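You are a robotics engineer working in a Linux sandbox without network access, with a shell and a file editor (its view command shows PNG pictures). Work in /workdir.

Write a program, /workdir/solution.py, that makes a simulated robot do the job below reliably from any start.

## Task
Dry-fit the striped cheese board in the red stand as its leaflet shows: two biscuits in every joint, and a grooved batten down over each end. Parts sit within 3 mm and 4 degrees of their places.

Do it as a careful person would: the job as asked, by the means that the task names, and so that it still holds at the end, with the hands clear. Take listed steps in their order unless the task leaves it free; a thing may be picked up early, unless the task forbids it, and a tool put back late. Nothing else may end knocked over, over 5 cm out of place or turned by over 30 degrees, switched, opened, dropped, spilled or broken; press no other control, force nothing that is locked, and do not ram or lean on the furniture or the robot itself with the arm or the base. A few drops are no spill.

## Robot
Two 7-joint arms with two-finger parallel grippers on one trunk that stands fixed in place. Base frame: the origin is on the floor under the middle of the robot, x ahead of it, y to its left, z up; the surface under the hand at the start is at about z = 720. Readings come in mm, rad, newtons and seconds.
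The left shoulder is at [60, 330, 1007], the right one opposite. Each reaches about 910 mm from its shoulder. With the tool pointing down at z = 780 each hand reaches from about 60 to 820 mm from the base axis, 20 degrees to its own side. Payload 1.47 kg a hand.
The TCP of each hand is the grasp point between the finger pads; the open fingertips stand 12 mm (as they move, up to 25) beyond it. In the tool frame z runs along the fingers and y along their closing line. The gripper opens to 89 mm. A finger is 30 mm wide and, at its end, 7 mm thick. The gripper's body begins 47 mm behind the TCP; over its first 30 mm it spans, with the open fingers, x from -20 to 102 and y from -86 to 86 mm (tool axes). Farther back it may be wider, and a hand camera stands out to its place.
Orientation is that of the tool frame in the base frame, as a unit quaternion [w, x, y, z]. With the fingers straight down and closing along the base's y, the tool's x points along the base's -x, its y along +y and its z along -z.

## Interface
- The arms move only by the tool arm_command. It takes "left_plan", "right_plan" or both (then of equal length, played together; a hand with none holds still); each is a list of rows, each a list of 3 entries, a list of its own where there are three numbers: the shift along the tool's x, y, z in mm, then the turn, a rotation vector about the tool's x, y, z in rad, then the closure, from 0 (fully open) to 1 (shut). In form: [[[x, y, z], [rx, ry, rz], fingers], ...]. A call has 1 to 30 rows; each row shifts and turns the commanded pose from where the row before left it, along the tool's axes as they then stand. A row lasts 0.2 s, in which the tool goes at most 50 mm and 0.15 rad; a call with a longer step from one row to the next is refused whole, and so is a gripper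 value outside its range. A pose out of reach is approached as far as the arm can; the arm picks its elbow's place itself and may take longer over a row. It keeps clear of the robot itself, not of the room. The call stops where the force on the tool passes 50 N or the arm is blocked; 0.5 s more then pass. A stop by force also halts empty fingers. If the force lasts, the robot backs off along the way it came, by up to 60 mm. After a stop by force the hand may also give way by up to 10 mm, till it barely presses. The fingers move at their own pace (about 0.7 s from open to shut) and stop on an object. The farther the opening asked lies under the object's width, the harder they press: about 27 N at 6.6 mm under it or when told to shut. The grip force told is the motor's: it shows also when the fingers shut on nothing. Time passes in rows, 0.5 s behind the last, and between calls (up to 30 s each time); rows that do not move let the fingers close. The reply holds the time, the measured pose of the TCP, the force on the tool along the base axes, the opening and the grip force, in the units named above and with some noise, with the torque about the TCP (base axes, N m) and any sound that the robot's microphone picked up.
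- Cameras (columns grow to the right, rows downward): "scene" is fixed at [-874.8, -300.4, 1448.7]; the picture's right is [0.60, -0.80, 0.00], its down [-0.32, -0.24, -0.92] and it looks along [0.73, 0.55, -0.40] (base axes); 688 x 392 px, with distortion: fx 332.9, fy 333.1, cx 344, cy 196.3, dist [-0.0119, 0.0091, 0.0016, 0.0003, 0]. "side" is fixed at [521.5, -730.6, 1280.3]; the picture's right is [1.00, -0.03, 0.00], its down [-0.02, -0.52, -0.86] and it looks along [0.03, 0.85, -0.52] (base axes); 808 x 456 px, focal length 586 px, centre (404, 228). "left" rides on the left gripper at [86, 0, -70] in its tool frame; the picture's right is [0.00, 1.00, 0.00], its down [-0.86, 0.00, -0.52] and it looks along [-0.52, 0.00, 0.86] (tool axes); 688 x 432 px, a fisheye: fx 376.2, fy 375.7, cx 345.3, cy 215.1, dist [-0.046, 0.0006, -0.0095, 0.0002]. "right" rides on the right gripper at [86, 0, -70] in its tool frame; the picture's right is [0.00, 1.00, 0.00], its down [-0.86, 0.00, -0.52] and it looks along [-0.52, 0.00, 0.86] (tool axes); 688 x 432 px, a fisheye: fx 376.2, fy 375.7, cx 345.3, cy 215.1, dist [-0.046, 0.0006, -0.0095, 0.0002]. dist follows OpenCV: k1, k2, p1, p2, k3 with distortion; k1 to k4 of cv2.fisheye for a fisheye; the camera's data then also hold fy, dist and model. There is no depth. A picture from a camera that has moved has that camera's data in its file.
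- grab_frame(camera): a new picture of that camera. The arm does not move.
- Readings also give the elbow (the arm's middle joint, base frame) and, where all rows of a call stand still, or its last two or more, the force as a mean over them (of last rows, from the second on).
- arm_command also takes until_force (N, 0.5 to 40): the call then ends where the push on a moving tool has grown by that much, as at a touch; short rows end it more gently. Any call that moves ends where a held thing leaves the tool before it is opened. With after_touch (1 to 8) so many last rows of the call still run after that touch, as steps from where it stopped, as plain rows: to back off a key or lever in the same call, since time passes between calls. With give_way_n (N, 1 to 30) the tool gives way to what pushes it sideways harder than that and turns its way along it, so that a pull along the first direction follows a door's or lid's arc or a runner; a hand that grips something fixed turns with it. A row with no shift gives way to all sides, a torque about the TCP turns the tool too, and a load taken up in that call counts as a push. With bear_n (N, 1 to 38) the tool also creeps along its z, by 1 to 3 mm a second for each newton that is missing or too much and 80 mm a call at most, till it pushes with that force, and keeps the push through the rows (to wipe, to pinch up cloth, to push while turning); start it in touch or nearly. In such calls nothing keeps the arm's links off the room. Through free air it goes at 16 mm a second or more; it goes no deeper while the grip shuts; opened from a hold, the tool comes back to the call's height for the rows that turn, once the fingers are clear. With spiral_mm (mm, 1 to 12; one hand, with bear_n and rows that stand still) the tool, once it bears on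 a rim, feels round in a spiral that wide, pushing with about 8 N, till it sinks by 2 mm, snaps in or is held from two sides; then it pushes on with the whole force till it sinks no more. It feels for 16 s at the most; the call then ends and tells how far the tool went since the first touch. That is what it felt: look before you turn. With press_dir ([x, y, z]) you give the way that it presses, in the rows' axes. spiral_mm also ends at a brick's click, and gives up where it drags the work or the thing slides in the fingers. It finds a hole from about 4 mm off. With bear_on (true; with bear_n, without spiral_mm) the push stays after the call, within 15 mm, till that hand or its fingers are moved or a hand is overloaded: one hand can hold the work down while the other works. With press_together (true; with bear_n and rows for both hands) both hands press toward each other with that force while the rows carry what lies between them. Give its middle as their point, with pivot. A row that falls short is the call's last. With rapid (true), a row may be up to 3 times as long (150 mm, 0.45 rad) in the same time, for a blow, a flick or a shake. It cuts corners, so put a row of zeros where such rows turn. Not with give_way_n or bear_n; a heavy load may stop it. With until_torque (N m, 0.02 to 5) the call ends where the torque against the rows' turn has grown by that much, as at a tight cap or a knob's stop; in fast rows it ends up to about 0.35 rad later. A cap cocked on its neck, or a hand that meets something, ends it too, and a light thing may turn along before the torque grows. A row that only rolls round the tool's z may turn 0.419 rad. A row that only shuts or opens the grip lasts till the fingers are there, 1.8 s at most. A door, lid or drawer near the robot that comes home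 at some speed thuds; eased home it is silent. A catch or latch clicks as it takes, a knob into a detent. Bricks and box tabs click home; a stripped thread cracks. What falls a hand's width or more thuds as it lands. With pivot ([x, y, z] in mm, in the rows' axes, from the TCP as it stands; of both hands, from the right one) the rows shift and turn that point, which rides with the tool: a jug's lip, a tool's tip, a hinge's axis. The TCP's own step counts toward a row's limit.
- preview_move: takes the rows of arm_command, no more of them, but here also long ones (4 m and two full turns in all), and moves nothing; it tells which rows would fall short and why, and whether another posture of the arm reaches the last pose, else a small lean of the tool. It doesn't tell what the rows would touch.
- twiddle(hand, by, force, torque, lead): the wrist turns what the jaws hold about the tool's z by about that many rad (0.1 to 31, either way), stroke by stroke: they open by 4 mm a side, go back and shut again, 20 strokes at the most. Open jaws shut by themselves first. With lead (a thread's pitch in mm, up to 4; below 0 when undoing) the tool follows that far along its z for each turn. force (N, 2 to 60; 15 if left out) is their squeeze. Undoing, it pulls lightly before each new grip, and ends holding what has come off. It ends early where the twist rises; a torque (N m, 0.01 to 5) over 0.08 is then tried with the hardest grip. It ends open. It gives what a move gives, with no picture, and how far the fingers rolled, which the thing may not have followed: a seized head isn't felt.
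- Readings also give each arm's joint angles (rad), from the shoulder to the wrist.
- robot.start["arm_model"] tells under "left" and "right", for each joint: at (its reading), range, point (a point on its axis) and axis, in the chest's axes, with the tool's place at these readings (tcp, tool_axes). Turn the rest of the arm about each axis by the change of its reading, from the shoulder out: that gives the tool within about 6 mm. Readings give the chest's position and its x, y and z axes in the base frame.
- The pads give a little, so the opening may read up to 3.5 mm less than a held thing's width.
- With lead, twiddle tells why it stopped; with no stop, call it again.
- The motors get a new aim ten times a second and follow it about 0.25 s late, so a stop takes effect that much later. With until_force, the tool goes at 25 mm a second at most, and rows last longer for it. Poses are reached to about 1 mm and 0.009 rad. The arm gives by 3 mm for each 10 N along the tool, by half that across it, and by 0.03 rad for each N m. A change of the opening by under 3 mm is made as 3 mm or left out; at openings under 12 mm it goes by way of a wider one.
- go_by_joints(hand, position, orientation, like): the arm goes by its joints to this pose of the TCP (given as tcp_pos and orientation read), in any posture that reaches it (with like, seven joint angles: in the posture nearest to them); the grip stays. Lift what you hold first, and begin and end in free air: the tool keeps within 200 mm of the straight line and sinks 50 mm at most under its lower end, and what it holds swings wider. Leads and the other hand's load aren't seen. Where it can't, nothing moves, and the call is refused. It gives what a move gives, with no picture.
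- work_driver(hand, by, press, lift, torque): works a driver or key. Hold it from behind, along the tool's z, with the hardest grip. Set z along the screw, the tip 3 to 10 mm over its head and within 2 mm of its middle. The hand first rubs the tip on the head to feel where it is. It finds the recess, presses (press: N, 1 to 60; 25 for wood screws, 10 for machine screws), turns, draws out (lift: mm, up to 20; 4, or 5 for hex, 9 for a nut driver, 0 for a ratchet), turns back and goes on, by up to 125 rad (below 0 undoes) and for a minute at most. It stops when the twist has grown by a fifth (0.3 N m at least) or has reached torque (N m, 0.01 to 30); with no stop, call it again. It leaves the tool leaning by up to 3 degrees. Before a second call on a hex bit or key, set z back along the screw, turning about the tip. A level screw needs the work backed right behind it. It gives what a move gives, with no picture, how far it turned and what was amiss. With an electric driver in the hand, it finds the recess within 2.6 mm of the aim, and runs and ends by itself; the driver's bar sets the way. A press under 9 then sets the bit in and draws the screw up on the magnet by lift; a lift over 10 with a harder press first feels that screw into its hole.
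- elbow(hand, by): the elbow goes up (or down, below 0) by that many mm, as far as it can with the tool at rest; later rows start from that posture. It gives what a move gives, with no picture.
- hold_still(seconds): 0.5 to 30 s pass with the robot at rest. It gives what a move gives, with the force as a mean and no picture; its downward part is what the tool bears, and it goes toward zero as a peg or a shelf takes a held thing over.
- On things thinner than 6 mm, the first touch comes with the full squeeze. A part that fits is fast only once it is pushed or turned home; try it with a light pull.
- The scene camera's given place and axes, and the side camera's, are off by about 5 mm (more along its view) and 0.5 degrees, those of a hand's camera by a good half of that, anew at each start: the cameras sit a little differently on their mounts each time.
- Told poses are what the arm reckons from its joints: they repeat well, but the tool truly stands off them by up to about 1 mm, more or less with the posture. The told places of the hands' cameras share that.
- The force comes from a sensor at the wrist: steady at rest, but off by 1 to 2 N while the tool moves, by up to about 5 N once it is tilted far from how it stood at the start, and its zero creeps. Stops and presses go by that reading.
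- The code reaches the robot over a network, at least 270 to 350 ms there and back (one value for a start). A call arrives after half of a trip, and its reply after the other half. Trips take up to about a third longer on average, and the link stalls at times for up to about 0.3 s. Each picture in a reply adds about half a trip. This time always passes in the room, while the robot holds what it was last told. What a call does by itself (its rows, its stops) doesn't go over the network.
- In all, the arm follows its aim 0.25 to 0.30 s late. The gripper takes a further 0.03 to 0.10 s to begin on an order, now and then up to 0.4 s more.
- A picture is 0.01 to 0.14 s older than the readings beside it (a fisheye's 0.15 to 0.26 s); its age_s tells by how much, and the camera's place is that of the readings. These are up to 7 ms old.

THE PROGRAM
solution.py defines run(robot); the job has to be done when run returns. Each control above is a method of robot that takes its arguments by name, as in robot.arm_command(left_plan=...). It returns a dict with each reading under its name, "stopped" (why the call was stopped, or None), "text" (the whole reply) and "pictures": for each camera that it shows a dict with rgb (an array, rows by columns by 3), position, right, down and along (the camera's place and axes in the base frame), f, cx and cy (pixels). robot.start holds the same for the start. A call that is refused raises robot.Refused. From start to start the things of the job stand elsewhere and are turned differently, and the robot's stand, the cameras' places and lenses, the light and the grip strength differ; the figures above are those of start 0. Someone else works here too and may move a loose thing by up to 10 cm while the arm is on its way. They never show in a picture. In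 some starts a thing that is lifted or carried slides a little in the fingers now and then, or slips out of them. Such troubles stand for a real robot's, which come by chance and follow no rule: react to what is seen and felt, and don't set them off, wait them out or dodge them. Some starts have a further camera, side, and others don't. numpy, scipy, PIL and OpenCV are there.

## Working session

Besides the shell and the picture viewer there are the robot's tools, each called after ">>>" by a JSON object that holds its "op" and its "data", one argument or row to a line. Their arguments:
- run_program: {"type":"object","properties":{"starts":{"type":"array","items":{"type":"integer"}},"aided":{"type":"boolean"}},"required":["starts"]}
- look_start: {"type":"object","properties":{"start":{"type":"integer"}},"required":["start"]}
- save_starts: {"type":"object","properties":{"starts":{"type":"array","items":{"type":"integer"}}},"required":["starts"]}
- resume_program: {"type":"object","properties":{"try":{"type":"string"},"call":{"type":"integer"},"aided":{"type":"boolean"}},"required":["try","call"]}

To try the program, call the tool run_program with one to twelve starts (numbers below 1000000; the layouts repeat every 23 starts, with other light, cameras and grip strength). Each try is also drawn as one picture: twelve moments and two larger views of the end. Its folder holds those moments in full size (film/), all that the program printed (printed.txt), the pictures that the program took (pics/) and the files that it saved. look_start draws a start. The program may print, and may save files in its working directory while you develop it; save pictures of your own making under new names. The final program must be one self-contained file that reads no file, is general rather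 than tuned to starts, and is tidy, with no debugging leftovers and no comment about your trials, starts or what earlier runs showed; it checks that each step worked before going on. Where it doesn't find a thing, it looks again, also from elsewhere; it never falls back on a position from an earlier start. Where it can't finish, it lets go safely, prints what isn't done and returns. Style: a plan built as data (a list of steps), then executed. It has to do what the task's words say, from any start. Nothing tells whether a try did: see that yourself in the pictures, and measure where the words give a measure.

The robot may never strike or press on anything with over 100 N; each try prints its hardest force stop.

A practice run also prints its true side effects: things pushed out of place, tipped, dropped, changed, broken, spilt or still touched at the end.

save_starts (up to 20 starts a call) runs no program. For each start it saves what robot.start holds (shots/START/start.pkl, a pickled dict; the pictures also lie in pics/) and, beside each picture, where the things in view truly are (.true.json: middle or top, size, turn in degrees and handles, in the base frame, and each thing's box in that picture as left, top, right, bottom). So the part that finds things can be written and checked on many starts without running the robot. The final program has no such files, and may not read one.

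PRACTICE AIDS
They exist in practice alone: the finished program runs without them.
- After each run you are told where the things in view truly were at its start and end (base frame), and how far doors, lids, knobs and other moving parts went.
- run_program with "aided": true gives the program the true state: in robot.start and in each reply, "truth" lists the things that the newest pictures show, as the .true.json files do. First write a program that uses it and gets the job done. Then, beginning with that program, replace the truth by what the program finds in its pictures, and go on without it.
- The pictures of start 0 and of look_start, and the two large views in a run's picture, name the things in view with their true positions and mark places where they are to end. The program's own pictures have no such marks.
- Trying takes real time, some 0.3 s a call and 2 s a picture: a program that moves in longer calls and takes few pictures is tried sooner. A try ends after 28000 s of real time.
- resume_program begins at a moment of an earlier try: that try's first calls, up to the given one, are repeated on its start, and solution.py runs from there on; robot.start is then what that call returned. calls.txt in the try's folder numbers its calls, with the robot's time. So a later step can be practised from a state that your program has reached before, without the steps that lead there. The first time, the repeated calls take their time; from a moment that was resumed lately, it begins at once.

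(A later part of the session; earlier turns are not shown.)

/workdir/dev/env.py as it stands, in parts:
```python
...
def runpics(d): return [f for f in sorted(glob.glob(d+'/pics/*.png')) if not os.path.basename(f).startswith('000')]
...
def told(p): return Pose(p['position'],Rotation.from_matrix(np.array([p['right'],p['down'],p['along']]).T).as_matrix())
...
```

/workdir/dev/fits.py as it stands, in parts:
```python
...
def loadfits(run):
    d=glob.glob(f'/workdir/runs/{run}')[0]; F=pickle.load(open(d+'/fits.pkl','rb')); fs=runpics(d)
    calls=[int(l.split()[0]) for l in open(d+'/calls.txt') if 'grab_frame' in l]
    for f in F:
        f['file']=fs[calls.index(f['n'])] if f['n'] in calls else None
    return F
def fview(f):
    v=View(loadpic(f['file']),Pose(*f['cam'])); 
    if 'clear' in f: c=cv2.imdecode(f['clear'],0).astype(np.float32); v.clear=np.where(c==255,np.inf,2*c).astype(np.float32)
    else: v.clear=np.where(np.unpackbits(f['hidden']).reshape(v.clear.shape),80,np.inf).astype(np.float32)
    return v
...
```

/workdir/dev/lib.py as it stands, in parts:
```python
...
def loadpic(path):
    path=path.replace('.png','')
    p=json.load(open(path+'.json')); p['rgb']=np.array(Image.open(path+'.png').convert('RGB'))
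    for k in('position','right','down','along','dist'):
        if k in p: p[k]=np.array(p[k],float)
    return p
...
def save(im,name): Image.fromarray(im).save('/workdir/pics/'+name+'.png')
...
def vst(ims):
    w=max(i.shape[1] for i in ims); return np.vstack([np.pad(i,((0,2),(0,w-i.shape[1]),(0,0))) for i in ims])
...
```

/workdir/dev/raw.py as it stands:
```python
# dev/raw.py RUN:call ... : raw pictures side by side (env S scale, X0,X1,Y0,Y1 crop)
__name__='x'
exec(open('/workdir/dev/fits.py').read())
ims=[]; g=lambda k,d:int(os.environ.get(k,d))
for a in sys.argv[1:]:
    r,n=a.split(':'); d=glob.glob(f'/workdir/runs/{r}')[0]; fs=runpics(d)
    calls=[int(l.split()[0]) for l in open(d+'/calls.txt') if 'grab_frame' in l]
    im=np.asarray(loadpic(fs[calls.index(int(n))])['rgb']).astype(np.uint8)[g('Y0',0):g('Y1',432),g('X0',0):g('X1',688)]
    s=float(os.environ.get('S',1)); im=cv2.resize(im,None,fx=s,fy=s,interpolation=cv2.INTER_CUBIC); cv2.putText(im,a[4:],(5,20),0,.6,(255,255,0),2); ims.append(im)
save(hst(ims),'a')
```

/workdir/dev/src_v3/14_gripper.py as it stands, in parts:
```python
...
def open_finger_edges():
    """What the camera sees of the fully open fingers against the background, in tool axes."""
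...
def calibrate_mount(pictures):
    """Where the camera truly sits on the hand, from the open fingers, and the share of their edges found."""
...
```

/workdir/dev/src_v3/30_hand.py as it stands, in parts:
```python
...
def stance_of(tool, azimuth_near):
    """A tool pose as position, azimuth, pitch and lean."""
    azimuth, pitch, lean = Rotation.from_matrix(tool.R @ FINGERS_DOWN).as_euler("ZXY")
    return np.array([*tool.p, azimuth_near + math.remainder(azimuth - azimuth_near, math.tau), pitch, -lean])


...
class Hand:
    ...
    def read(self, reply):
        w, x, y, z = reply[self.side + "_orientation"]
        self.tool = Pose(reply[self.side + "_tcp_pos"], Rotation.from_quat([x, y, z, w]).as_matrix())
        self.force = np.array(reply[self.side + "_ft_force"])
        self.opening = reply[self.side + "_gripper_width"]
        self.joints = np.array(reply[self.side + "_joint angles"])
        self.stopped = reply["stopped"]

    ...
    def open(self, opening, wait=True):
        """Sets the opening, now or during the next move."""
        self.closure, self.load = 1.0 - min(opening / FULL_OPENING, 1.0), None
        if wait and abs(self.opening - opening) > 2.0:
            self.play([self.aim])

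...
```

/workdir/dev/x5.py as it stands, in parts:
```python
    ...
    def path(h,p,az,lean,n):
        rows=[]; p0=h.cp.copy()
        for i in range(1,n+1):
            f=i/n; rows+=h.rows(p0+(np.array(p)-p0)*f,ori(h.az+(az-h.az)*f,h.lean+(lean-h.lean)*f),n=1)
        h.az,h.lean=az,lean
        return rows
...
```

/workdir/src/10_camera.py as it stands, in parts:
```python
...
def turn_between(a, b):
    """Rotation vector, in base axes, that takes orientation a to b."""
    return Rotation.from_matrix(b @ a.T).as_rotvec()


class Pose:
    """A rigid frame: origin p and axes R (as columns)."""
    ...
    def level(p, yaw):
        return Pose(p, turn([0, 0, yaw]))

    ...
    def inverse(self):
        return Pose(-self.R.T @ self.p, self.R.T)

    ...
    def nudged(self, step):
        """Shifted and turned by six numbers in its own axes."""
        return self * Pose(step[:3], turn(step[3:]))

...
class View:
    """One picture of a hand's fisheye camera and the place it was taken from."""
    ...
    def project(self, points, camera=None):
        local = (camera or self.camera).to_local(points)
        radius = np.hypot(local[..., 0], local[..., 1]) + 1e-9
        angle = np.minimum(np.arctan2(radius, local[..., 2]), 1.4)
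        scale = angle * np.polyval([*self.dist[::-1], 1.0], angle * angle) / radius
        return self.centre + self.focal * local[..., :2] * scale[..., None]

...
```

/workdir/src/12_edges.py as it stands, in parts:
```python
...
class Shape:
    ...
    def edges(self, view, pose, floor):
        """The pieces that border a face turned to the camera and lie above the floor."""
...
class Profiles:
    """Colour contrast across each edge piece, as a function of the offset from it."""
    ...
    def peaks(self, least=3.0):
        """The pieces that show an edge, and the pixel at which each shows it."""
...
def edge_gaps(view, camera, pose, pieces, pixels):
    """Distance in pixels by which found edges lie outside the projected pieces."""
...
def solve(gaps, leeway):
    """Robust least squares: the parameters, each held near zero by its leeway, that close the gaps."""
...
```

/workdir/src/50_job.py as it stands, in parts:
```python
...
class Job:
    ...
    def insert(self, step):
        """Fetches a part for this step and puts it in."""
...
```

View /workdir/pics/a.png

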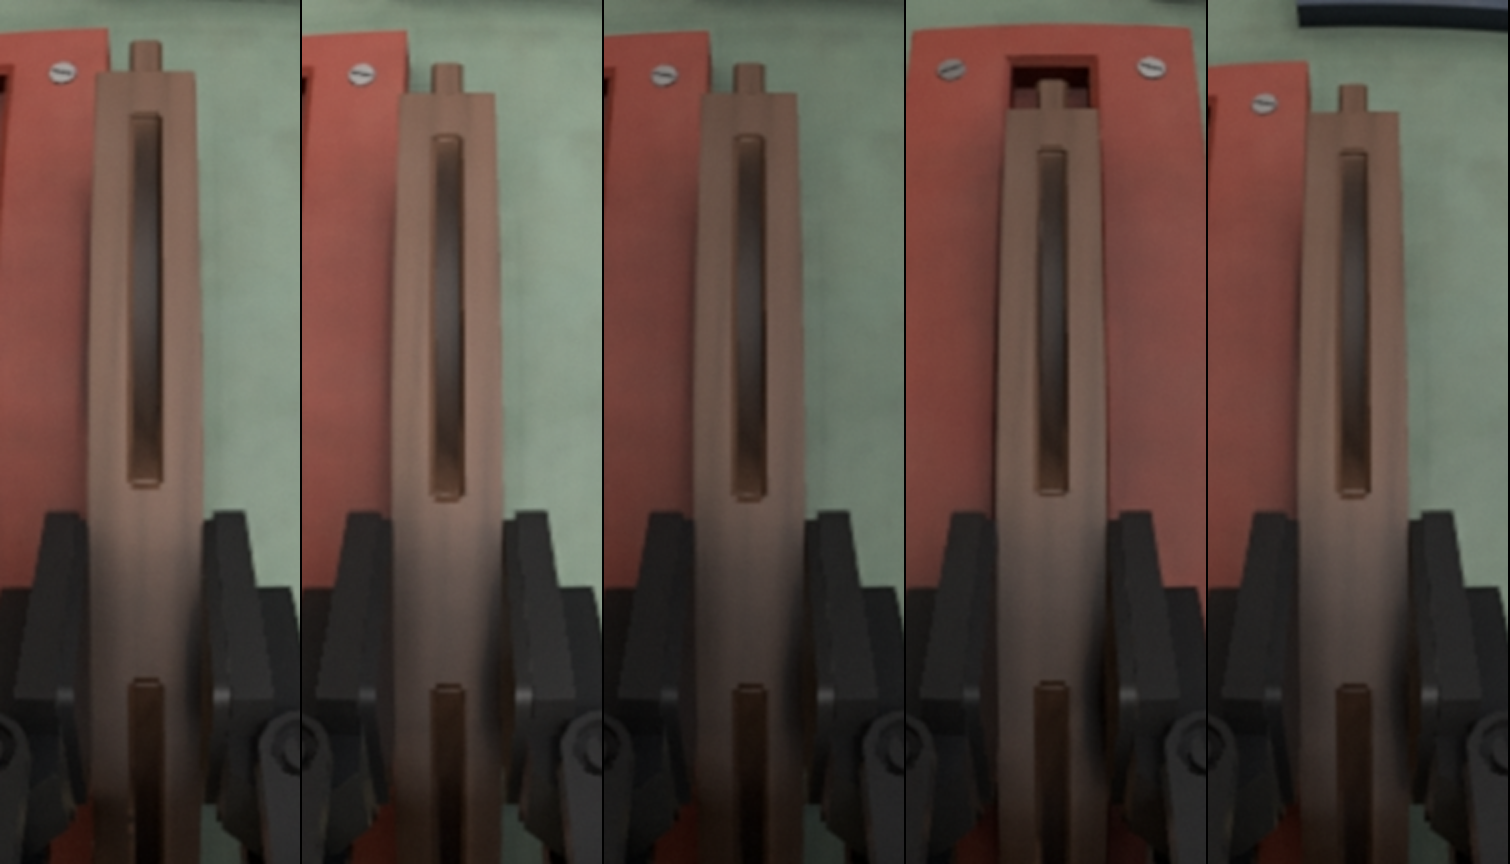

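```bash
cd /workdir && cat runs/016_start29/pics/006_left.json | tr -d '\n ' | cut -c1-600; echo; cat runs/016_start29/pics/000_left.json | tr -d '\n ' | cut -c1-600; echo; cat > dev/t19.py <<'EOF'
__name__='x'
exec(open('/workdir/dev/fits.py').read())
ims=[]
for run in ('016_start29','016_start30'):
    fs=runpics('/workdir/runs/'+run)
    pics=[loadpic(f) for f in fs[:2]]
    m,s=calibrate_mount(pics)
    v=View(pics[0],m); v.rgb=np.mean([p['rgb'] for p in pics],0).astype(np.float32)
    S=4; im=cv2.resize(np.clip(v.rgb*1.6,0,255).astype(np.uint8),None,fx=S,fy=S,interpolation=cv2.INTER_CUBIC)
    E=open_finger_edges(); a=v.project(E[:,0]-.6*E[:,1]); b=v.project(E[:,0]+.6*E[:,1])
    for i in range(len(a)): cv2.line(im,tuple((((a[i]+.5)*S-.5)*16).astype(int)),tuple((((b[i]+.5)*S-.5)*16).astype(int)),(255,0,0),1,cv2.LINE_AA,4)
    ims.append(hst([im[250*S:,40*S:240*S],im[250*S:,450*S:650*S]]))
save(vst(ims),'a')
EOF
python3 dev/t19.py
```

```text
{"position":[598.7,399.4,1129.2],"right":[-0.0063,-1.0,-0.0016],"down":[-0.9822,0.0065,-0.1876],"along":[0.1877,0.0003,-0.9823],"f":376.2,"cx":345.3,"cy":215.1,"fy":375.7,"dist":[-0.046,0.0006,-0.0095,0.0002],"model":"fisheye","age_s":0.185}

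{"position":[482.1,210.6,1059.4],"right":[0.0002,1.0,-0.0052],"down":[0.8561,0.0025,0.5168],"along":[0.5168,-0.0046,-0.8561],"f":376.2,"cx":345.3,"cy":215.1,"fy":375.7,"dist":[-0.046,0.0006,-0.0095,0.0002],"model":"fisheye","age_s":0.2}
```

View /workdir/pics/a.png

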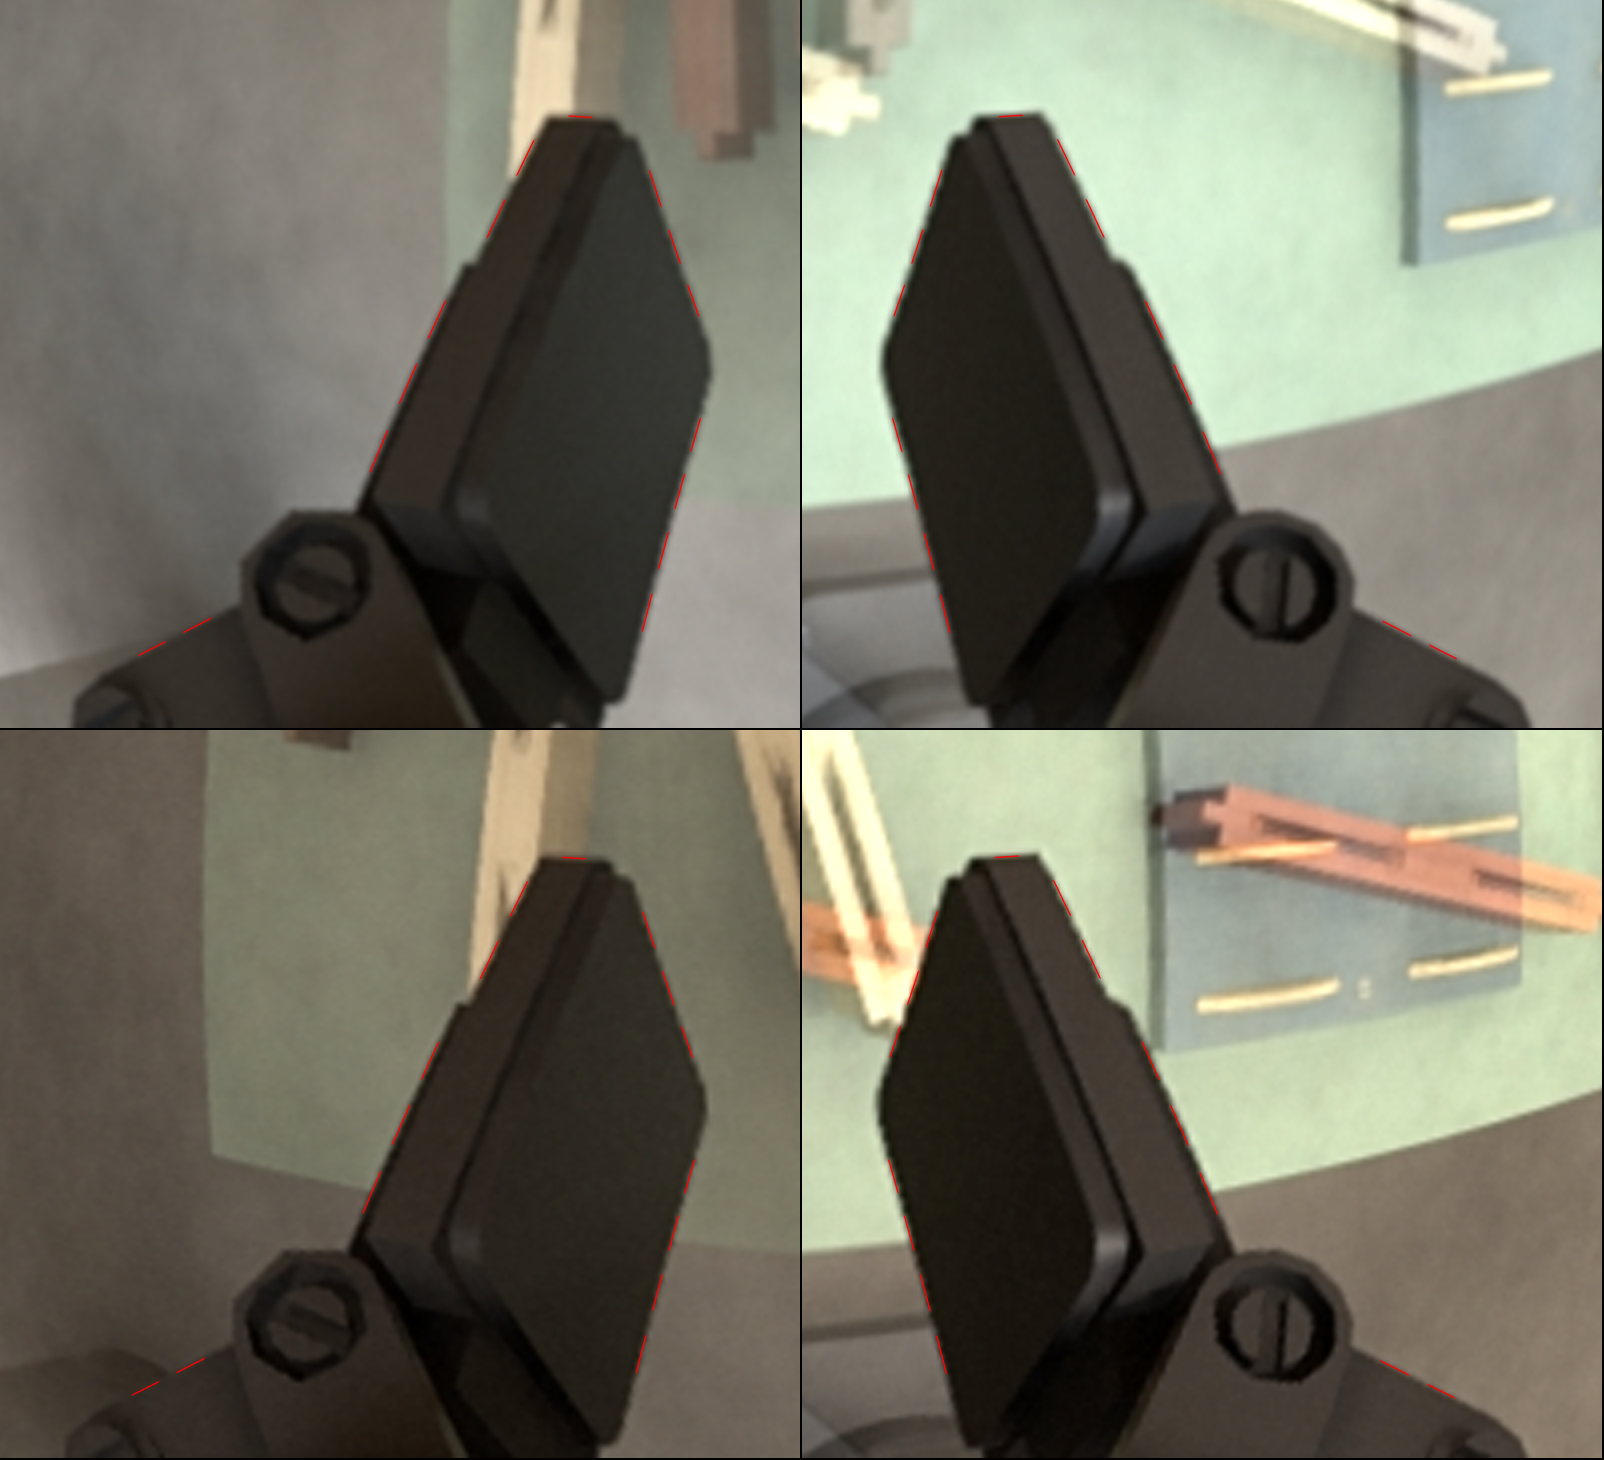

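```bash
cd /workdir && for d in runs/016_*; do python3 -c "
import json,sys
for s in ('left','right'):
    j=json.load(open('$d/pics/000_%s.json'%s)); print('$d'[-7:],s,j['f'],j['fy'],j['cx'],j['cy'],j['dist'],end=' | ')
print()"; done; cat > dev/t20.py <<'EOF'
__name__='x'
exec(open('/workdir/dev/fits.py').read())
def bundle(run,side,y0=None,verbose=True):
    F=loadfits(run); fs=runpics('/workdir/runs/'+run)
    pics=[loadpic(f) for f in (fs[:2] if side=='left' else fs[2:4])]
    m,_=calibrate_mount(pics)
    obs=[]
    for f in F:
        if f['shape']=='stand' and side in f['file'] and f['q']>0.7:
            v=fview(f); pose=Pose(*f['pose'])
            pieces,px=Profiles(v,pose,STAND_SHAPE.edges(v,pose,f['floor']),0.9).peaks()
            obs.append((f['n'],v,v.camera*m.inverse(),pieces,px,pose))
    P=np.median([o[5].p for o in obs],0); st=Pose.level([725 if P[0]<750 else 775,round(P[1]/50)*50,730],math.pi/2)
    if verbose:
        for o in obs: print(o[0],o[5].p-st.p,stance_of(o[2],0)[:3],np.degrees(stance_of(o[2],0)[3:]).round())
    return obs,st,m,pics
if len(sys.argv)>1: bundle(sys.argv[1],sys.argv[2])
EOF
python3 dev/t20.py 016_start29 left; python3 dev/t20.py 016_start29 right
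```

```text
start12 left 376.2 375.7 345.3 215.1 [-0.046, 0.0006, -0.0095, 0.0002] | start12 right 376.2 375.7 345.3 215.1 [-0.046, 0.0006, -0.0095, 0.0002] | 
start16 left 376.2 375.7 345.3 215.1 [-0.046, 0.0006, -0.0095, 0.0002] | start16 right 376.2 375.7 345.3 215.1 [-0.046, 0.0006, -0.0095, 0.0002] | 
start22 left 376.2 375.7 345.3 215.1 [-0.046, 0.0006, -0.0095, 0.0002] | start22 right 376.2 375.7 345.3 215.1 [-0.046, 0.0006, -0.0095, 0.0002] | 
start24 left 376.2 375.7 345.3 215.1 [-0.046, 0.0006, -0.0095, 0.0002] | start24 right 376.2 375.7 345.3 215.1 [-0.046, 0.0006, -0.0095, 0.0002] | 
start25 left 376.2 375.7 345.3 215.1 [-0.046, 0.0006, -0.0095, 0.0002] | start25 right 376.2 375.7 345.3 215.1 [-0.046, 0.0006, -0.0095, 0.0002] | 
start27 left 376.2 375.7 345.3 215.1 [-0.046, 0.0006, -0.0095, 0.0002] | start27 right 376.2 375.7 345.3 215.1 [-0.046, 0.0006, -0.0095, 0.0002] | 
start29 left 376.2 375.7 345.3 215.1 [-0.046, 0.0006, -0.0095, 0.0002] | start29 right 376.2 375.7 345.3 215.1 [-0.046, 0.0006, -0.0095, 0.0002] | 
start30 left 376.2 375.7 345.3 215.1 [-0.046, 0.0006, -0.0095, 0.0002] | start30 right 376.2 375.7 345.3 215.1 [-0.046, 0.0006, -0.0095, 0.0002] | 
start33 left 376.2 375.7 345.3 215.1 [-0.046, 0.0006, -0.0095, 0.0002] | start33 right 376.2 375.7 345.3 215.1 [-0.046, 0.0006, -0.0095, 0.0002] | 
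start41 left 376.2 375.7 345.3 215.1 [-0.046, 0.0006, -0.0095, 0.0002] | start41 right 376.2 375.7 345.3 215.1 [-0.046, 0.0006, -0.0095, 0.0002] | 
start42 left 376.2 375.7 345.3 215.1 [-0.046, 0.0006, -0.0095, 0.0002] | start42 right 376.2 375.7 345.3 215.1 [-0.046, 0.0006, -0.0095, 0.0002] | 
start49 left 376.2 375.7 345.3 215.1 [-0.046, 0.0006, -0.0095, 0.0002] | start49 right 376.2 375.7 345.3 215.1 [-0.046, 0.0006, -0.0095, 0.0002] | 
21 [ 2.79  6.1  -0.  ] [679.2  17.7 796.8] [-90.   0.  38.]
42 [2.56 5.95 0.  ] [678.7  18.  794.6] [-90.  -0.  42.]
88 [ 2.68 -3.14  0.01] [680.2  17.6 795.6] [-90.  -0.  37.]
110 [ 0.37 -1.7   2.19] [680.   51.6 865.8] [-90.   0.  38.]
122 [ 1.02 -1.62  3.24] [725.8  51.4 865.8] [-90.   0.  38.]
124 [1.55 8.12 1.76] [680.7  50.8 866. ] [-90.   0.  38.]
138 [ 0.85 -1.89  2.62] [681.3  51.4 865.8] [-90.   0.  38.]
330 [ 0.53 -0.92  2.31] [725.2  51.7 900.5] [-90.   0.  38.]
332 [ 0.63 -0.41  1.75] [680.7  51.5 900.6] [-90.   0.  38.]
344 [ 0.36 -0.29  1.49] [725.5  52.1 899.6] [-90.  -0.  38.]
396 [ 0.48 -1.44  1.82] [725.6  51.3 934. ] [-90.  -0.  38.]
448 [ 0.54 -0.78  2.04] [724.7  51.  967.9] [-90.   0.  38.]
numpy/_core/fromnumeric.py:3860: RuntimeWarning: Mean of empty slice.
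  return _methods._mean(a, axis=axis, dtype=dtype,
numpy/_core/_methods.py:144: RuntimeWarning: invalid value encountered in scalar divide
  ret = ret.dtype.type(ret / rcount)
Traceback (most recent call last):
  File "/workdir/dev/t20.py", line 17, in <module>
    if len(sys.argv)>1: bundle(sys.argv[1],sys.argv[2])
                        ~~~~~~^^^^^^^^^^^^^^^^^^^^^^^^^
  File "/workdir/dev/t20.py", line 13, in bundle
    P=np.median([o[5].p for o in obs],0); st=Pose.level([725 if P[0]<750 else 775,round(P[1]/50)*50,730],math.pi/2)
                                                                ~^^^
IndexError: invalid index to scalar variable.
```

```bash
cd /workdir && cat >> dev/t20.py <<'EOF'
def joint(run,side,skip=(),use_f=False,use_fingers=True):
    obs,st,m,pics=bundle(run,side,verbose=False)
    obs=[o for o in obs if abs((o[5].p-st.p)[1])<4.5]
    fv=View(pics[0],m); fv.rgb=np.mean([p['rgb'] for p in pics],0).astype(np.float32)
    fp,fx=Profiles(fv,Pose(),open_finger_edges(),0.9,brighter_outside=True).peaks(2.0)
    def gaps(x):
        M=NOMINAL_MOUNT.nudged(x[:6]); out=[]
        S=st.nudged([x[6],x[7],x[8],0,0,x[12]])
        for n,v,tool,pieces,px,_ in obs:
            v.focal=np.array([376.2,375.7])*(1+x[9]); out.append(edge_gaps(v,tool*M,S,pieces,px)-x[10])
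        fv.focal=np.array([376.2,375.7])*(1+x[9])
        if use_fingers: out.append(edge_gaps(fv,M,Pose(),fp,fx)-x[11])
        return np.concatenate(out)
    x=solve(gaps,[3,3,4,.005,.005,.005,1,1,1,0.02 if use_f else 1e-6,.2,.2,.003])
    e=NOMINAL_MOUNT.inverse()*m
    print(run,side,'fingers',e.p,(1000*Rotation.from_matrix(e.R).as_rotvec()).round(1),'\n    joint',x[:3],(1000*x[3:6]).round(1),'stand',x[6:9],'f %.4f'%x[9],'bias',x[10:12],'rms %.2f'%np.sqrt(np.mean(np.minimum(gaps(x)**2,1))),len(obs))
EOF
cat > dev/t21.py <<'EOF'
import sys; sys.argv=sys.argv[:1]
exec(open('/workdir/dev/t20.py').read())
for r in ('016_start29','016_start30','016_start41','016_start16'):
    joint(r,'left'); joint(r,'left',use_f=True); joint(r,'left',use_fingers=False)
EOF
python3 dev/t21.py
```

```text
016_start29 left fingers [ 0.8  -1.08 -1.54] [-7.4 -0.   1.4] 
    joint [ 1.07 -0.92 -1.59] [-5.3 -2.2  1.8] stand [-1.6  -0.85  2.84] f -0.0000 bias [0.14 0.03] rms 0.54 9
016_start29 left fingers [ 0.8  -1.08 -1.54] [-7.4 -0.   1.4] 
    joint [ 1.08 -1.01 -0.3 ] [-6.6 -2.1  2.1] stand [-1.04 -0.82  4.15] f -0.0098 bias [ 0.2  -0.04] rms 0.53 9
016_start29 left fingers [ 0.8  -1.08 -1.54] [-7.4 -0.   1.4] 
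    joint [2.38 0.87 0.28] [-5.7 -4.  -6.2] stand [0.14 0.01 0.72] f -0.0000 bias [0.16 0.  ] rms 0.55 9
016_start30 left fingers [ 0.94 -1.1  -1.34] [0.1 2.6 1.9] 
    joint [ 1.19 -1.03 -1.38] [0.9 0.5 2. ] stand [ 0.1  -0.21 -0.24] f -0.0000 bias [0.2  0.09] rms 0.38 10
016_start30 left fingers [ 0.94 -1.1  -1.34] [0.1 2.6 1.9] 
    joint [ 1.14 -1.09 -0.94] [0.2 1.  2.1] stand [ 0.34 -0.1   0.18] f -0.0032 bias [0.25 0.07] rms 0.37 10
016_start30 left fingers [ 0.94 -1.1  -1.34] [0.1 2.6 1.9] 
    joint [ 1.4  -1.08 -0.88] [0.8 0.4 0.5] stand [ 0.01 -0.05 -0.8 ] f -0.0000 bias [0.21 0.  ] rms 0.39 10
016_start41 left fingers [ 1.93 -2.76 -1.04] [-1.5  2.2  1.9] 
    joint [ 2.71 -3.01 -0.98] [-4.4 -3.4  3.8] stand [ 0.83 -0.88  0.06] f -0.0000 bias [0.18 0.07] rms 0.36 8
016_start41 left fingers [ 1.93 -2.76 -1.04] [-1.5  2.2  1.9] 
    joint [ 2.7  -3.01 -0.9 ] [-4.5 -3.3  3.8] stand [ 0.87 -0.87  0.13] f -0.0006 bias [0.19 0.07] rms 0.36 8
016_start41 left fingers [ 1.93 -2.76 -1.04] [-1.5  2.2  1.9] 
    joint [ 3.34 -4.37 -1.48] [-5.  -3.5  2. ] stand [-0.27 -0.31  0.67] f 0.0000 bias [0.19 0.  ] rms 0.36 8
016_start16 left fingers [-0.31  2.06 -6.38] [-0.2  6.3  0.8] 
    joint [-0.47  2.19 -6.42] [1.2 7.7 0.9] stand [ 0.03 -0.08 -0.1 ] f 0.0000 bias [0.13 0.12] rms 0.32 10
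016_start16 left fingers [-0.31  2.06 -6.38] [-0.2  6.3  0.8] 
    joint [-0.44  2.21 -6.75] [1.6 7.4 0.9] stand [-0.11 -0.14 -0.42] f 0.0025 bias [0.1  0.13] rms 0.32 10
016_start16 left fingers [-0.31  2.06 -6.38] [-0.2  6.3  0.8] 
    joint [-0.41  1.57 -6.13] [1.6 7.7 2.4] stand [-0.75 -0.02 -0.27] f 0.0000 bias [0.13 0.  ] rms 0.34 10
```

```bash
cd /workdir && cat > dev/t22.py <<'EOF'
__name__='x'
exec(open('/workdir/dev/fits.py').read())
for run in ('016_start29','016_start30'):
    F=loadfits(run); fs=runpics('/workdir/runs/'+run)
    M={s:calibrate_mount([loadpic(f) for f in sel])[0] for s,sel in(('left',fs[:2]),('right',fs[2:4]))}
    seen=set()
    for f in F[:40]:
        if f['n'] in seen: continue
        seen.add(f['n']); p=loadpic(f['file']); s='left' if 'left' in f['file'] else 'right'
        mine=Pose(*f['cam'])*M[s].inverse()*NOMINAL_MOUNT; t=told(p)
        print(run,f['n'],s,t.p-mine.p,(1000*turn_between(mine.R,t.R)).round(1),p['age_s'])
        if len(seen)>9: break
EOF
python3 dev/t22.py
```

```text
016_start29 14 left [1.31 0.3  0.08] [-0.9  1.   0.3] 0.215
016_start29 16 left [ 1.31  0.6  -0.02] [-0.2  0.7  0.5] 0.213
016_start29 21 left [1.1  0.06 0.28] [-1.3  0.1 -2.2] 0.216
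016_start29 42 left [ 1.15 -0.16  0.18] [-0.2 -0.6 -2.3] 0.216
016_start29 81 left [ 1.08  0.1  -0.14] [-0.3  0.7 -1.3] 0.192
016_start29 83 left [1.1  0.15 0.15] [-0.1  0.6 -2.6] 0.206
016_start29 88 left [ 1.3  -0.23  0.35] [-0.2  0.6 -1.3] 0.193
016_start29 108 left [1.63 0.17 0.08] [ 0.4  2.3 -0.9] 0.195
016_start29 110 left [1.33 0.41 0.02] [-0.8 -1.9  0.6] 0.192
016_start29 122 left [ 1.25  0.17 -0.16] [-0.5  0.4 -1.6] 0.206
016_start30 14 left [ 0.52 -1.24 -0.22] [ 1.2  2.6 -2.2] 0.226
016_start30 16 left [ 0.37 -1.3  -0.4 ] [2.2 1.  1.1] 0.227
016_start30 21 left [ 0.4  -0.81 -0.47] [ 1.5  0.1 -0.3] 0.23
016_start30 28 left [ 0.35 -1.12  0.07] [-0.6  0.9 -1.9] 0.227
016_start30 30 left [ 0.27 -1.11  0.13] [ 0.2  1.8 -2.8] 0.228
016_start30 32 left [ 0.25 -1.38 -0.17] [0.8 0.7 0.1] 0.219
016_start30 37 left [ 0.35 -1.48 -0.27] [ 0.7  0.2 -0.1] 0.222
016_start30 45 left [ 0.5  -1.23  0.14] [ 0.9  0.5 -1.6] 0.224
016_start30 47 left [ 0.17 -1.07  0.28] [-1.1  0.3 -0.6] 0.228
016_start30 49 left [ 0.52 -0.87 -0.05] [ 0.8  1.4 -2.3] 0.233
```

```bash
cd /workdir && cat > dev/t23.py <<'EOF'
import sys; A=sys.argv[1:]; sys.argv=sys.argv[:1]
exec(open('/workdir/dev/t20.py').read())
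def joint2(run,side,intr):
    obs,st,m,pics=bundle(run,side,verbose=False)
    obs=[o for o in obs if abs((o[5].p-st.p)[1])<4.5]
    fv=View(pics[0],m); fv.rgb=np.mean([p['rgb'] for p in pics],0).astype(np.float32)
    fp,fx=Profiles(fv,Pose(),open_finger_edges(),0.9,brighter_outside=True).peaks(2.0)
    def setv(v,x):
        v.focal=np.array([376.2,375.7])*(1+x[9]); v.centre=np.array([345.3,215.1])+x[13:15]; v.dist=[-0.046+x[15],0.0006,-0.0095,0.0002]
    def gaps(x,split=False):
        M=NOMINAL_MOUNT.nudged(x[:6]); out=[]
        S=st.nudged([x[6],x[7],x[8],x[16],x[17],x[12]])
        for n,v,tool,pieces,px,_ in obs:
            setv(v,x); out.append(edge_gaps(v,tool*M,S,pieces,px)-x[10])
        setv(fv,x); out.append(edge_gaps(fv,M,Pose(),fp,fx)-x[11])
        return out if split else np.concatenate(out)
    e=1e-6
    x=solve(gaps,[3,3,4,.005,.005,.005,2,2,2,0.02 if intr else e,.2,.2,.003,3 if intr else e,3 if intr else e,0.03 if intr else e,.004,.004])
    print(run,side,x[:3],(1000*x[3:6]).round(1),'stand',x[6:9],(1000*x[[16,17,12]]).round(1),'f %.4f'%x[9],'c',x[13:15],'k1 %.3f'%x[15],'rms %.2f'%np.sqrt(np.mean(np.minimum(gaps(x)**2,1))),'per pic',np.array([np.sqrt(np.mean(np.minimum(g**2,1))) for g in gaps(x,1)]))
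for r in A:
    joint2(r,'left',0); joint2(r,'left',1)
EOF
python3 dev/t23.py 016_start29 016_start30 016_start41 016_start16 016_start22 016_start24
```

```text
016_start29 left [ 1.16 -0.91 -1.6 ] [-5.2 -2.8  2.2] stand [-1.47 -1.01  2.82] [-14.3   2.6   2.8] f -0.0000 c [-0.  0.] k1 0.000 rms 0.52 per pic [0.39 0.67 0.59 0.67 0.26 0.7  0.62 0.38 0.32 0.24]
016_start29 left [ 1.15 -1.01 -0.73] [-4.6 -3.3  2.6] stand [-1.14 -0.96  3.65] [-11.6   0.7   2.2] f -0.0083 c [-0.29 -0.64] k1 0.006 rms 0.52 per pic [0.25 0.71 0.63 0.67 0.18 0.68 0.63 0.34 0.29 0.2 ]
016_start30 left [ 1.19 -1.03 -1.38] [0.9 0.6 2. ] stand [ 0.11 -0.21 -0.26] [-1.3  0.2  2.4] f -0.0000 c [-0. -0.] k1 0.000 rms 0.38 per pic [0.27 0.42 0.27 0.33 0.43 0.45 0.46 0.38 0.64 0.3  0.21]
016_start30 left [ 1.2  -1.28 -1.25] [7.2 4.3 2. ] stand [ 0.4  -0.18 -0.14] [2.  0.3 2.6] f -0.0052 c [ 1.36 -2.87] k1 0.014 rms 0.35 per pic [0.27 0.34 0.29 0.36 0.41 0.46 0.31 0.36 0.49 0.31 0.22]
016_start41 left [ 2.71 -2.99 -0.98] [-4.3 -3.4  3.8] stand [ 0.58 -0.88  0.19] [ 0.6 -4.3  0.9] f -0.0000 c [ 0. -0.] k1 -0.000 rms 0.36 per pic [0.08 0.19 0.26 0.37 0.39 0.49 0.37 0.4  0.36]
016_start41 left [ 2.79 -3.1  -0.86] [-1.4  4.3  3.2] stand [ 0.67 -0.89  0.23] [ 1.7 -4.7  1.7] f -0.0006 c [ 2.93 -1.29] k1 -0.000 rms 0.35 per pic [0.08 0.2  0.26 0.35 0.36 0.49 0.34 0.4  0.34]
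016_start16 left [-0.46  2.19 -6.42] [1.3 7.6 0.9] stand [-0.02 -0.08 -0.07] [ 4.5 -0.6  1.5] f 0.0000 c [-0.  0.] k1 0.000 rms 0.32 per pic [0.16 0.27 0.58 0.28 0.35 0.22 0.26 0.28 0.33 0.31 0.12]
016_start16 left [-0.44  2.23 -6.85] [1.7 5.5 1. ] stand [-0.17 -0.14 -0.52] [ 3.6 -0.6  1.3] f 0.0014 c [-0.69 -0.  ] k1 0.006 rms 0.32 per pic [0.16 0.26 0.58 0.27 0.35 0.21 0.25 0.3  0.31 0.32 0.09]
016_start22 left [-0.71 -0.19 -1.62] [-3.9 -2.6  0.8] stand [ 0.58  0.04 -0.07] [-1.8 -2.8  3.5] f -0.0000 c [-0.  0.] k1 0.000 rms 0.35 per pic [0.15 0.35 0.51 0.36 0.37 0.32 0.3  0.37 0.17]
016_start22 left [-0.7  -0.35 -1.4 ] [-0.8  0.1  0.6] stand [0.81 0.05 0.12] [-0.1 -2.5  3.7] f -0.0037 c [ 0.98 -1.55] k1 0.007 rms 0.34 per pic [0.15 0.36 0.51 0.33 0.35 0.32 0.3  0.35 0.16]
016_start24 left [-0.01 -0.08  1.91] [-7.2  4.4  3.2] stand [ 0.61 -0.23 -0.78] [ 5.1  4.1 -2.4] f 0.0000 c [-0.  0.] k1 -0.000 rms 0.37 per pic [0.22 0.53 0.39 0.3  0.1  0.43 0.24]
016_start24 left [-0.07  0.11  1.5 ] [-6.3 -6.1  4.5] stand [ 0.14 -0.21 -1.04] [ 2.   4.6 -3.6] f 0.0061 c [-3.96  0.45] k1 -0.010 rms 0.33 per pic [0.19 0.47 0.32 0.38 0.12 0.33 0.24]
```

```bash
cd /workdir && sed -n 111,420p runs/016_start29/log.txt | grep -v "settle\|arm_command\|feel\|travel" | cut -c1-110 | head -120
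```

```text
 113  226.9     shut w 18.1 f [-0.3  0.1  2.8] err [0.1 0.5 0.8]
 118  235.4    lower -> 0.1
 122  239.8       fit stand pic 122 d[-3.6 -1.1  3.2] r[ 0.  0. -0.] q1.00 
 122  239.8       fit stave pic 122 d[ 6.8 -0.2 -0.3] r[0. 1. 0.] q0.50 
 122  239.8    check [ 6.8 -0.2  0. ]
 124  242.2       fit stand pic 124 d[ 6.1 -1.7  1.8] r[-0. -2.  5.] q0.80 
 124  242.2       fit stave pic 124 d[-6.1 -0.6  0.3] r[-0. -1. -4.] q1.00 
 124  242.2    check [-6.1 -0.7  0. ]
 127  249.9     shut w 18.1 f [0.3 0.5 3.6] err [-0.6 -0.1  0.9]
 132  258.1    lower -> -0.0
 136  263.5       fit stand pic 136 d[-2.9 -1.3  1.8] r[0. 1. 1.] q0.43 
 136  263.5       fit stave pic 136 d[-3.9 -0.4 -0.1] r[-0.  0. -1.] q0.50 
 136  263.5    check [-3.9 -0.4  0. ]
 138  266.0       fit stand pic 138 d[-3.9 -1.   2.6] r[-1. -1.  1.] q1.00 
 138  266.0       fit stave pic 138 d[-2.8 -1.2  0.3] r[-0. -0. -2.] q1.00 
 138  266.0    check [-2.8 -1.2  0. ]
 138  266.0 STEP left biscuit of joint 1
 142  276.4     posture right [-0.1 -0.3 -0.1  2.2  0.   0.9 -0.2] like [-0.1 -0.3 -0.1  2.1  0.   0.9 -0.2]
 144  280.2       fit biscuit pic 144 d[-1.8 -1.3  1.1] r[ 1. -0. -6.] q0.50 
 144  280.2   take biscuit [ 680.7 -194.2  737.3] yaw -90.3 right tilt 0
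 146  282.5       fit biscuit pic 146 d[0.6 0.5 2. ] r[-0.  0. 11.] q0.94 
 148  286.3     shut w 4.1 f [-0.4 -0.4  0. ] err [-0.2  0.3  0.1]
 151  294.1       fit biscuit pic 151 d[ 0.8  0.5 -0. ] r[-0.  0.  1.] q1.00 
 151  294.1       fit stave pic 151 d[-0.5  1.  -0.3] r[-0.  0. -0.] q0.90 
 151  294.1    aim [-0.5 -0.4  0. ] -2
 153  299.8    lower -> -0.3
 157  304.3       fit stave pic 157 d[-0.6  1.2  0.3] r[-0.  0.  4.] q0.67 
 157  304.3       fit biscuit pic 157 d[-0.7  0.8  1. ] r[-12. -30.  -1.] q1.00 
 157  304.3    check [-0.7  0.8  0. ]
 157  304.3 STEP right biscuit of joint 1
 159  311.1       fit biscuit pic 159 d[ 0.2 -0.9  0.7] r[ 0. -0. -8.] q0.50 
 159  311.1   take biscuit [ 681.1 -282.2  737.3] yaw -90.5 right tilt 0
 161  313.2       fit biscuit pic 161 d[0.6 0.4 2.1] r[1. 0. 7.] q1.00 
 163  317.4     shut w 4.1 f [-0.2 -0.6  0.1] err [ 0.2 -0.3 -0. ]
 166  324.9       fit biscuit pic 166 d[ 0.6  0.2 -0. ] r[-0.  0.  0.] q0.50 
 166  324.9       fit stave pic 166 d[ 0.2  1.4 -0.2] r[0. 1. 2.] q0.95 
 166  324.9    aim [ 0.2  0.1 -0. ] 1
 170  333.5    lower -> 1.7
 174  338.1       fit stave pic 174 d[-0.6  0.7  0. ] r[-0.  0. -2.] q0.92 
 174  338.1       fit biscuit pic 174 d[-0.   0.9  0.9] r[-16. -38.  -1.] q1.00 
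 174  338.1    check [-0.   0.9  0. ]
 174  338.1 STEP stave 2, the maple stave
 177  347.4       fit stave pic 177 d[1.4 1.3 0.4] r[ 0. -0.  0.] q0.50 
 177  347.4   take maple stave [633.4 137.4 737. ] yaw 71.1 left tilt 0
 179  349.9       fit stave pic 179 d[-1.4 -0.3  1.8] r[ 0. -0. -1.] q1.00 
 181  354.2     shut w 18.1 f [0.4 0.2 0.6] err [ 1.   0.3 -0.6]
 184  357.9       fit stave pic 184 d[-2.1 -0.3  0.3] r[ 0.  0. -4.] q1.00 
 184  357.9       fit stave pic 184 d[-1.3 -0.2  5.1] r[  0. -48.  -2.] q0.93 
 184  357.9       fit stave pic 184 d[-3.  -0.5  0.7] r[-0. -0. -0.] q1.00 
 184  357.9    aim [-3. -1.  0.] -1
 188  366.8    lower -> 5.6
 192  374.2    lower -> 5.9
 196  381.8    lower -> 5.8
 199  387.6    lower -> 5.8
 203  394.6    lower -> 16.5
 206  398.0       fit stave pic 206 d[ 2.4 -0.2 -0.2] r[ 1. -2.  1.] q0.67 
 206  398.0       fit stave pic 206 d[ 0.3 -0.2 -0.4] r[  1. -44.   1.] q0.93 
 206  398.0       fit stave pic 206 d[-3.1 -0.4  0.7] r[-0. -0.  6.] q0.86 
 206  398.0    aim [-3.1 -0.9  0. ] 6
 210  407.1    lower -> 5.3
 214  415.0    lower -> 5.2
 218  422.0    lower -> 5.1
 222  429.5    lower -> 5.1
 226  436.4    lower -> 15.9
 227  437.5    MISHAP in fit the maple stave does not go in
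 227  437.5 RECOVER left [724.4  17.6 819.8] az-90 pi0 le43 w 18.1
 227  437.5 PUTBACK
 243  468.9 SURVEY stand [724.9   2.  730. ] 90.0 [('che', [809.0, 37.0, 737.0], 102), ('map', [566.0, 25.0, 7
 243  468.9 STEP stave 2, the maple stave
 246  480.4       fit stave pic 246 d[-0.2 -2.2  2.5] r[0. 1. 1.] q0.92 
 246  480.4   take maple stave [605. 357. 737.] yaw 177.4 left tilt 0
 248  483.0       fit stave pic 248 d[-0.3  0.1  1.3] r[ 0. -0. -2.] q1.00 
 250  487.4     shut w 18.1 f [0.  0.1 0.7] err [-1.1  0.3  2.7]
 253  493.1       fit stave pic 253 d[-1.3 -0.1  0.2] r[ 0. -0. -4.] q1.00 
 253  493.1       fit stave pic 253 d[-0.7 -0.1  5.4] r[  0. -58.  -3.] q0.93 
 253  493.1       fit stave pic 253 d[-1.9 -0.2  0.7] r[-0. -0.  4.] q0.86 
 253  493.1    aim [-2.  -0.7  0. ] 4
 257  501.6    lower -> 6.2
 261  509.1    lower -> 6.2
 265  516.4    lower -> 6.2
 269  524.3    lower -> 6.0
 273  531.4    lower -> 16.5
 276  534.7       fit stave pic 276 d[ 2.8 -0.2 -0.3] r[ 0. -2. -0.] q0.67 
 276  534.7       fit stave pic 276 d[-0.1 -0.2 -0.8] r[  0. -57.   0.] q0.93 
 276  534.7       fit stave pic 276 d[-2.4 -0.4  0.4] r[-0. -0.  4.] q1.00 
 276  534.7    aim [-2.4 -0.8  0. ] 3
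 280  543.6    lower -> 5.1
 284  551.1    lower -> 5.2
 288  558.4    lower -> 12.1
 292  565.8    lower -> 5.0
 296  573.3    lower -> 5.0
 297  574.6    MISHAP in fit the maple stave does not go in
 297  574.6 RECOVER left [725.8  19.2 822.9] az-90 pi0 le44 w 18.1
 297  574.6 PUTBACK
 312  606.4 SURVEY stand [724.9   2.  730. ] 90.0 [('che', [807.0, 43.0, 737.0], 102), ('map', [567.0, 23.0, 7
 312  606.4 STEP stave 2, the maple stave
 315  618.8       fit stave pic 315 d[-1.   2.  -1.6] r[-0.  0.  5.] q0.58 
 315  618.8   take maple stave [652.  209.5 737. ] yaw 0.1 left tilt 0
 317  621.2       fit stave pic 317 d[-1.6  0.1  1.3] r[-0. -0. -1.] q0.67 
 319  625.4     shut w 18.1 f [ 0.3 -0.2 -0.4] err [-1.3  0.3  0.7]
 322  631.8       fit stave pic 322 d[-1.2  0.4  0.3] r[-0. -0. -1.] q0.67 
 322  631.8       fit stave pic 322 d[-1.5 -0.6  0.4] r[-0. -0.  1.] q0.86 
 322  631.8    aim [-1.5 -1.1  0. ] 1
 326  640.8    lower -> -0.4
 330  645.7       fit stand pic 330 d[-2.9 -0.6  2.3] r[-0.  0.  2.] q1.00 
 330  645.7       fit stave pic 330 d[-3.7  0.9  2.8] r[-0. -0. -2.] q0.83 
 330  645.7    check [ 3.7 -0.9  0. ]
 332  648.3       fit stand pic 332 d[-2.4 -0.7  1.8] r[-0. -2.  7.] q0.95 
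 332  648.3       fit stave pic 332 d[-2.6  1.4  0.1] r[ 0.  0. -8.] q1.00 
 332  648.3    check [ 2.6 -1.4  0. ]
 335  654.6     shut w 18.1 f [ 0.1 -0.1  0.4] err [-0.5  0.1  1.2]
 340  664.6    lower -> -0.0
 344  669.0       fit stand pic 344 d[-2.3 -0.5  1.5] r[ 0. -0.  1.] q0.87 
 344  669.0       fit stave pic 344 d[0.7 0.9 1.7] r[ 0.  0. -6.] q1.00 
 344  669.0    check [-0.7 -0.9  0. ]
 344  669.0 STEP left biscuit of joint 2
 347  678.2       fit biscuit pic 347 d[ 1.8 -0.8  0.7] r[-0.  0. -2.] q0.50 
 347  678.2   take biscuit [ 637.2 -195.8  737.3] yaw -90.1 right tilt 0
 349  680.9       fit biscuit pic 349 d[-0.5  0.1  2.3] r[ 0. -0.  9.] q1.00 
 351  684.9     shut w 4.1 f [1.5 0.3 0.3] err [-0.6  0.1  0.5]
```

```bash
cd /workdir && grep -n "RECOVER\|SURVEY\|MISHAP" runs/016_start33/log.txt | cut -c1-200 | head -5; grep -n "RECOVER" -A14 runs/016_start29/log.txt | tail -75 | head -18 | cut -c1-130; grep grab_frame runs/016_start33/calls.txt | awk '$1>293{printf $1" "}' ; echo; grep grab_frame runs/016_start29/calls.txt | awk '$1>472{printf $1" "}'
```

```text
5:  11   25.2 SURVEY stand [726.1  -0.2 730. ] 90.0 [('che', [820.0, 41.0, 737.0], 64), ('pla', [659.0, 302.0, 737.0], 5), ('slo', [681.0, 213.0, 737.0], 25), ('map', [574.0, 43.0, 737.0], 61), ('map'
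205: 182  334.0    MISHAP in fit the maple stave is not where it was seen
206: 182  334.0 RECOVER right [548.1   0.3 848.3] az61 pi0 le38 w 29.9
212: 197  361.9 SURVEY stand [726.1  -0.2 730. ] 90.0 [('pla', [658.0, 302.0, 737.0], 6), ('map', [558.0, -21.0, 737.0], 62), ('bis', [550.0, -194.0, 737.0], -90), ('bis', [550.0, -284.0, 737.0], -90)
341: 293  540.8    MISHAP in play the batten has left the right hand
246- 234  455.4     travel left [ 578.6  398.1 1022.9] az0 pi1 le42 miss 4.3 q [-1.  -0.3  0.9  2.4  0.9  0.4 -0.8]
247- 236  458.6     travel left [ 579.3  168.7 1020.2] az0 pi0 le42 miss 2.0 q [-1.  -0.6  1.3  2.3  0.9  0.4 -0.2]
248- 240  465.8     travel right [ 580.6 -350.7 1020.3] az1 pi0 le42 miss 1.8 q [-2.2  0.4  2.1  2.4 -0.8  0.3  0.6]
249- 242  468.9     travel right [ 578.5 -120.2 1019.8] az1 pi0 le42 miss 2.2 q [-2.1  0.1  2.5  2.2 -0.9  0.4  1.1]
250- 243  468.9 SURVEY stand [724.9   2.  730. ] 90.0 [('che', [809.0, 37.0, 737.0], 102), ('map', [566.0, 25.0, 737.0], 90), ('pl
251- 243  468.9 STEP stave 2, the maple stave
252- 245  480.4     travel left [555.  358.  850.4] az-3 pi0 le38 miss 3.2 q [-0.8  0.2  0.7  2.6  0.1 -0.3 -0.3]
253- 246  480.4       fit stave pic 246 d[-0.2 -2.2  2.5] r[0. 1. 1.] q0.92 
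254- 246  480.4   take maple stave [605. 357. 737.] yaw 177.4 left tilt 0
255- 247  483.0     travel left [588.9 357.9 792.9] az-2 pi0 le38 miss 3.1 q [-0.5  0.4  0.5  2.5  0.3 -0.4 -0.4]
--
310: 297  574.6 RECOVER left [725.8  19.2 822.9] az-90 pi0 le44 w 18.1
311- 297  574.6 PUTBACK
312- 299  581.3     travel left [630.6 210.3 805.4] az0 pi0 le45 miss 1.2 q [ 0.2  0.5  0.2  2.3  0.7 -0.5 -0.4]
313- 300  586.8    ! arm_command {'until_force': 3.0} stopped in row 23 (left hand): the force on the tool changed by as muc []
314- 300  586.8     feel True [ 0.5  0.  11.1] f [0.2 0.2 1. ] w 18.1
315- 304  594.5     travel left [ 581.1  400.5 1020.4] az0 pi0 le42 miss 1.6 q [ 0.4 -0.3 -0.6  2.5 -0.1  0.2 -0.1]
316- 306  597.5     travel left [ 580.9  170.4 1021. ] az0 pi0 le42 miss 1.7 q [ 0.1 -0.1  0.2  2.3 -0.6  0.3  0.8]
297 299 303 305 307 309 312 314 317 319 322 324 326 328 331 333 336 338 341 343 345 347 350 352 355 357 360 362 364 366 369 371 
476 478 482 484 486 488 491 493 496 498 501 503 505 507 510 512 515 517 520 522 524 526 529 531 534 536 539 541 543 545 548 550 
```

```bash
cd /workdir && S=0.8 python3 dev/raw.py 016_start33:299 016_start33:307 && cp pics/a.png pics/b.png && S=0.8 python3 dev/raw.py 016_start29:478 016_start29:493 && python3 -c "
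import sys; sys.path.insert(0,'dev')
from lib import *
save(vst([np.array(Image.open('pics/b.png')),np.array(Image.open('pics/a.png'))]),'a')"
```

```text
(no output)
```

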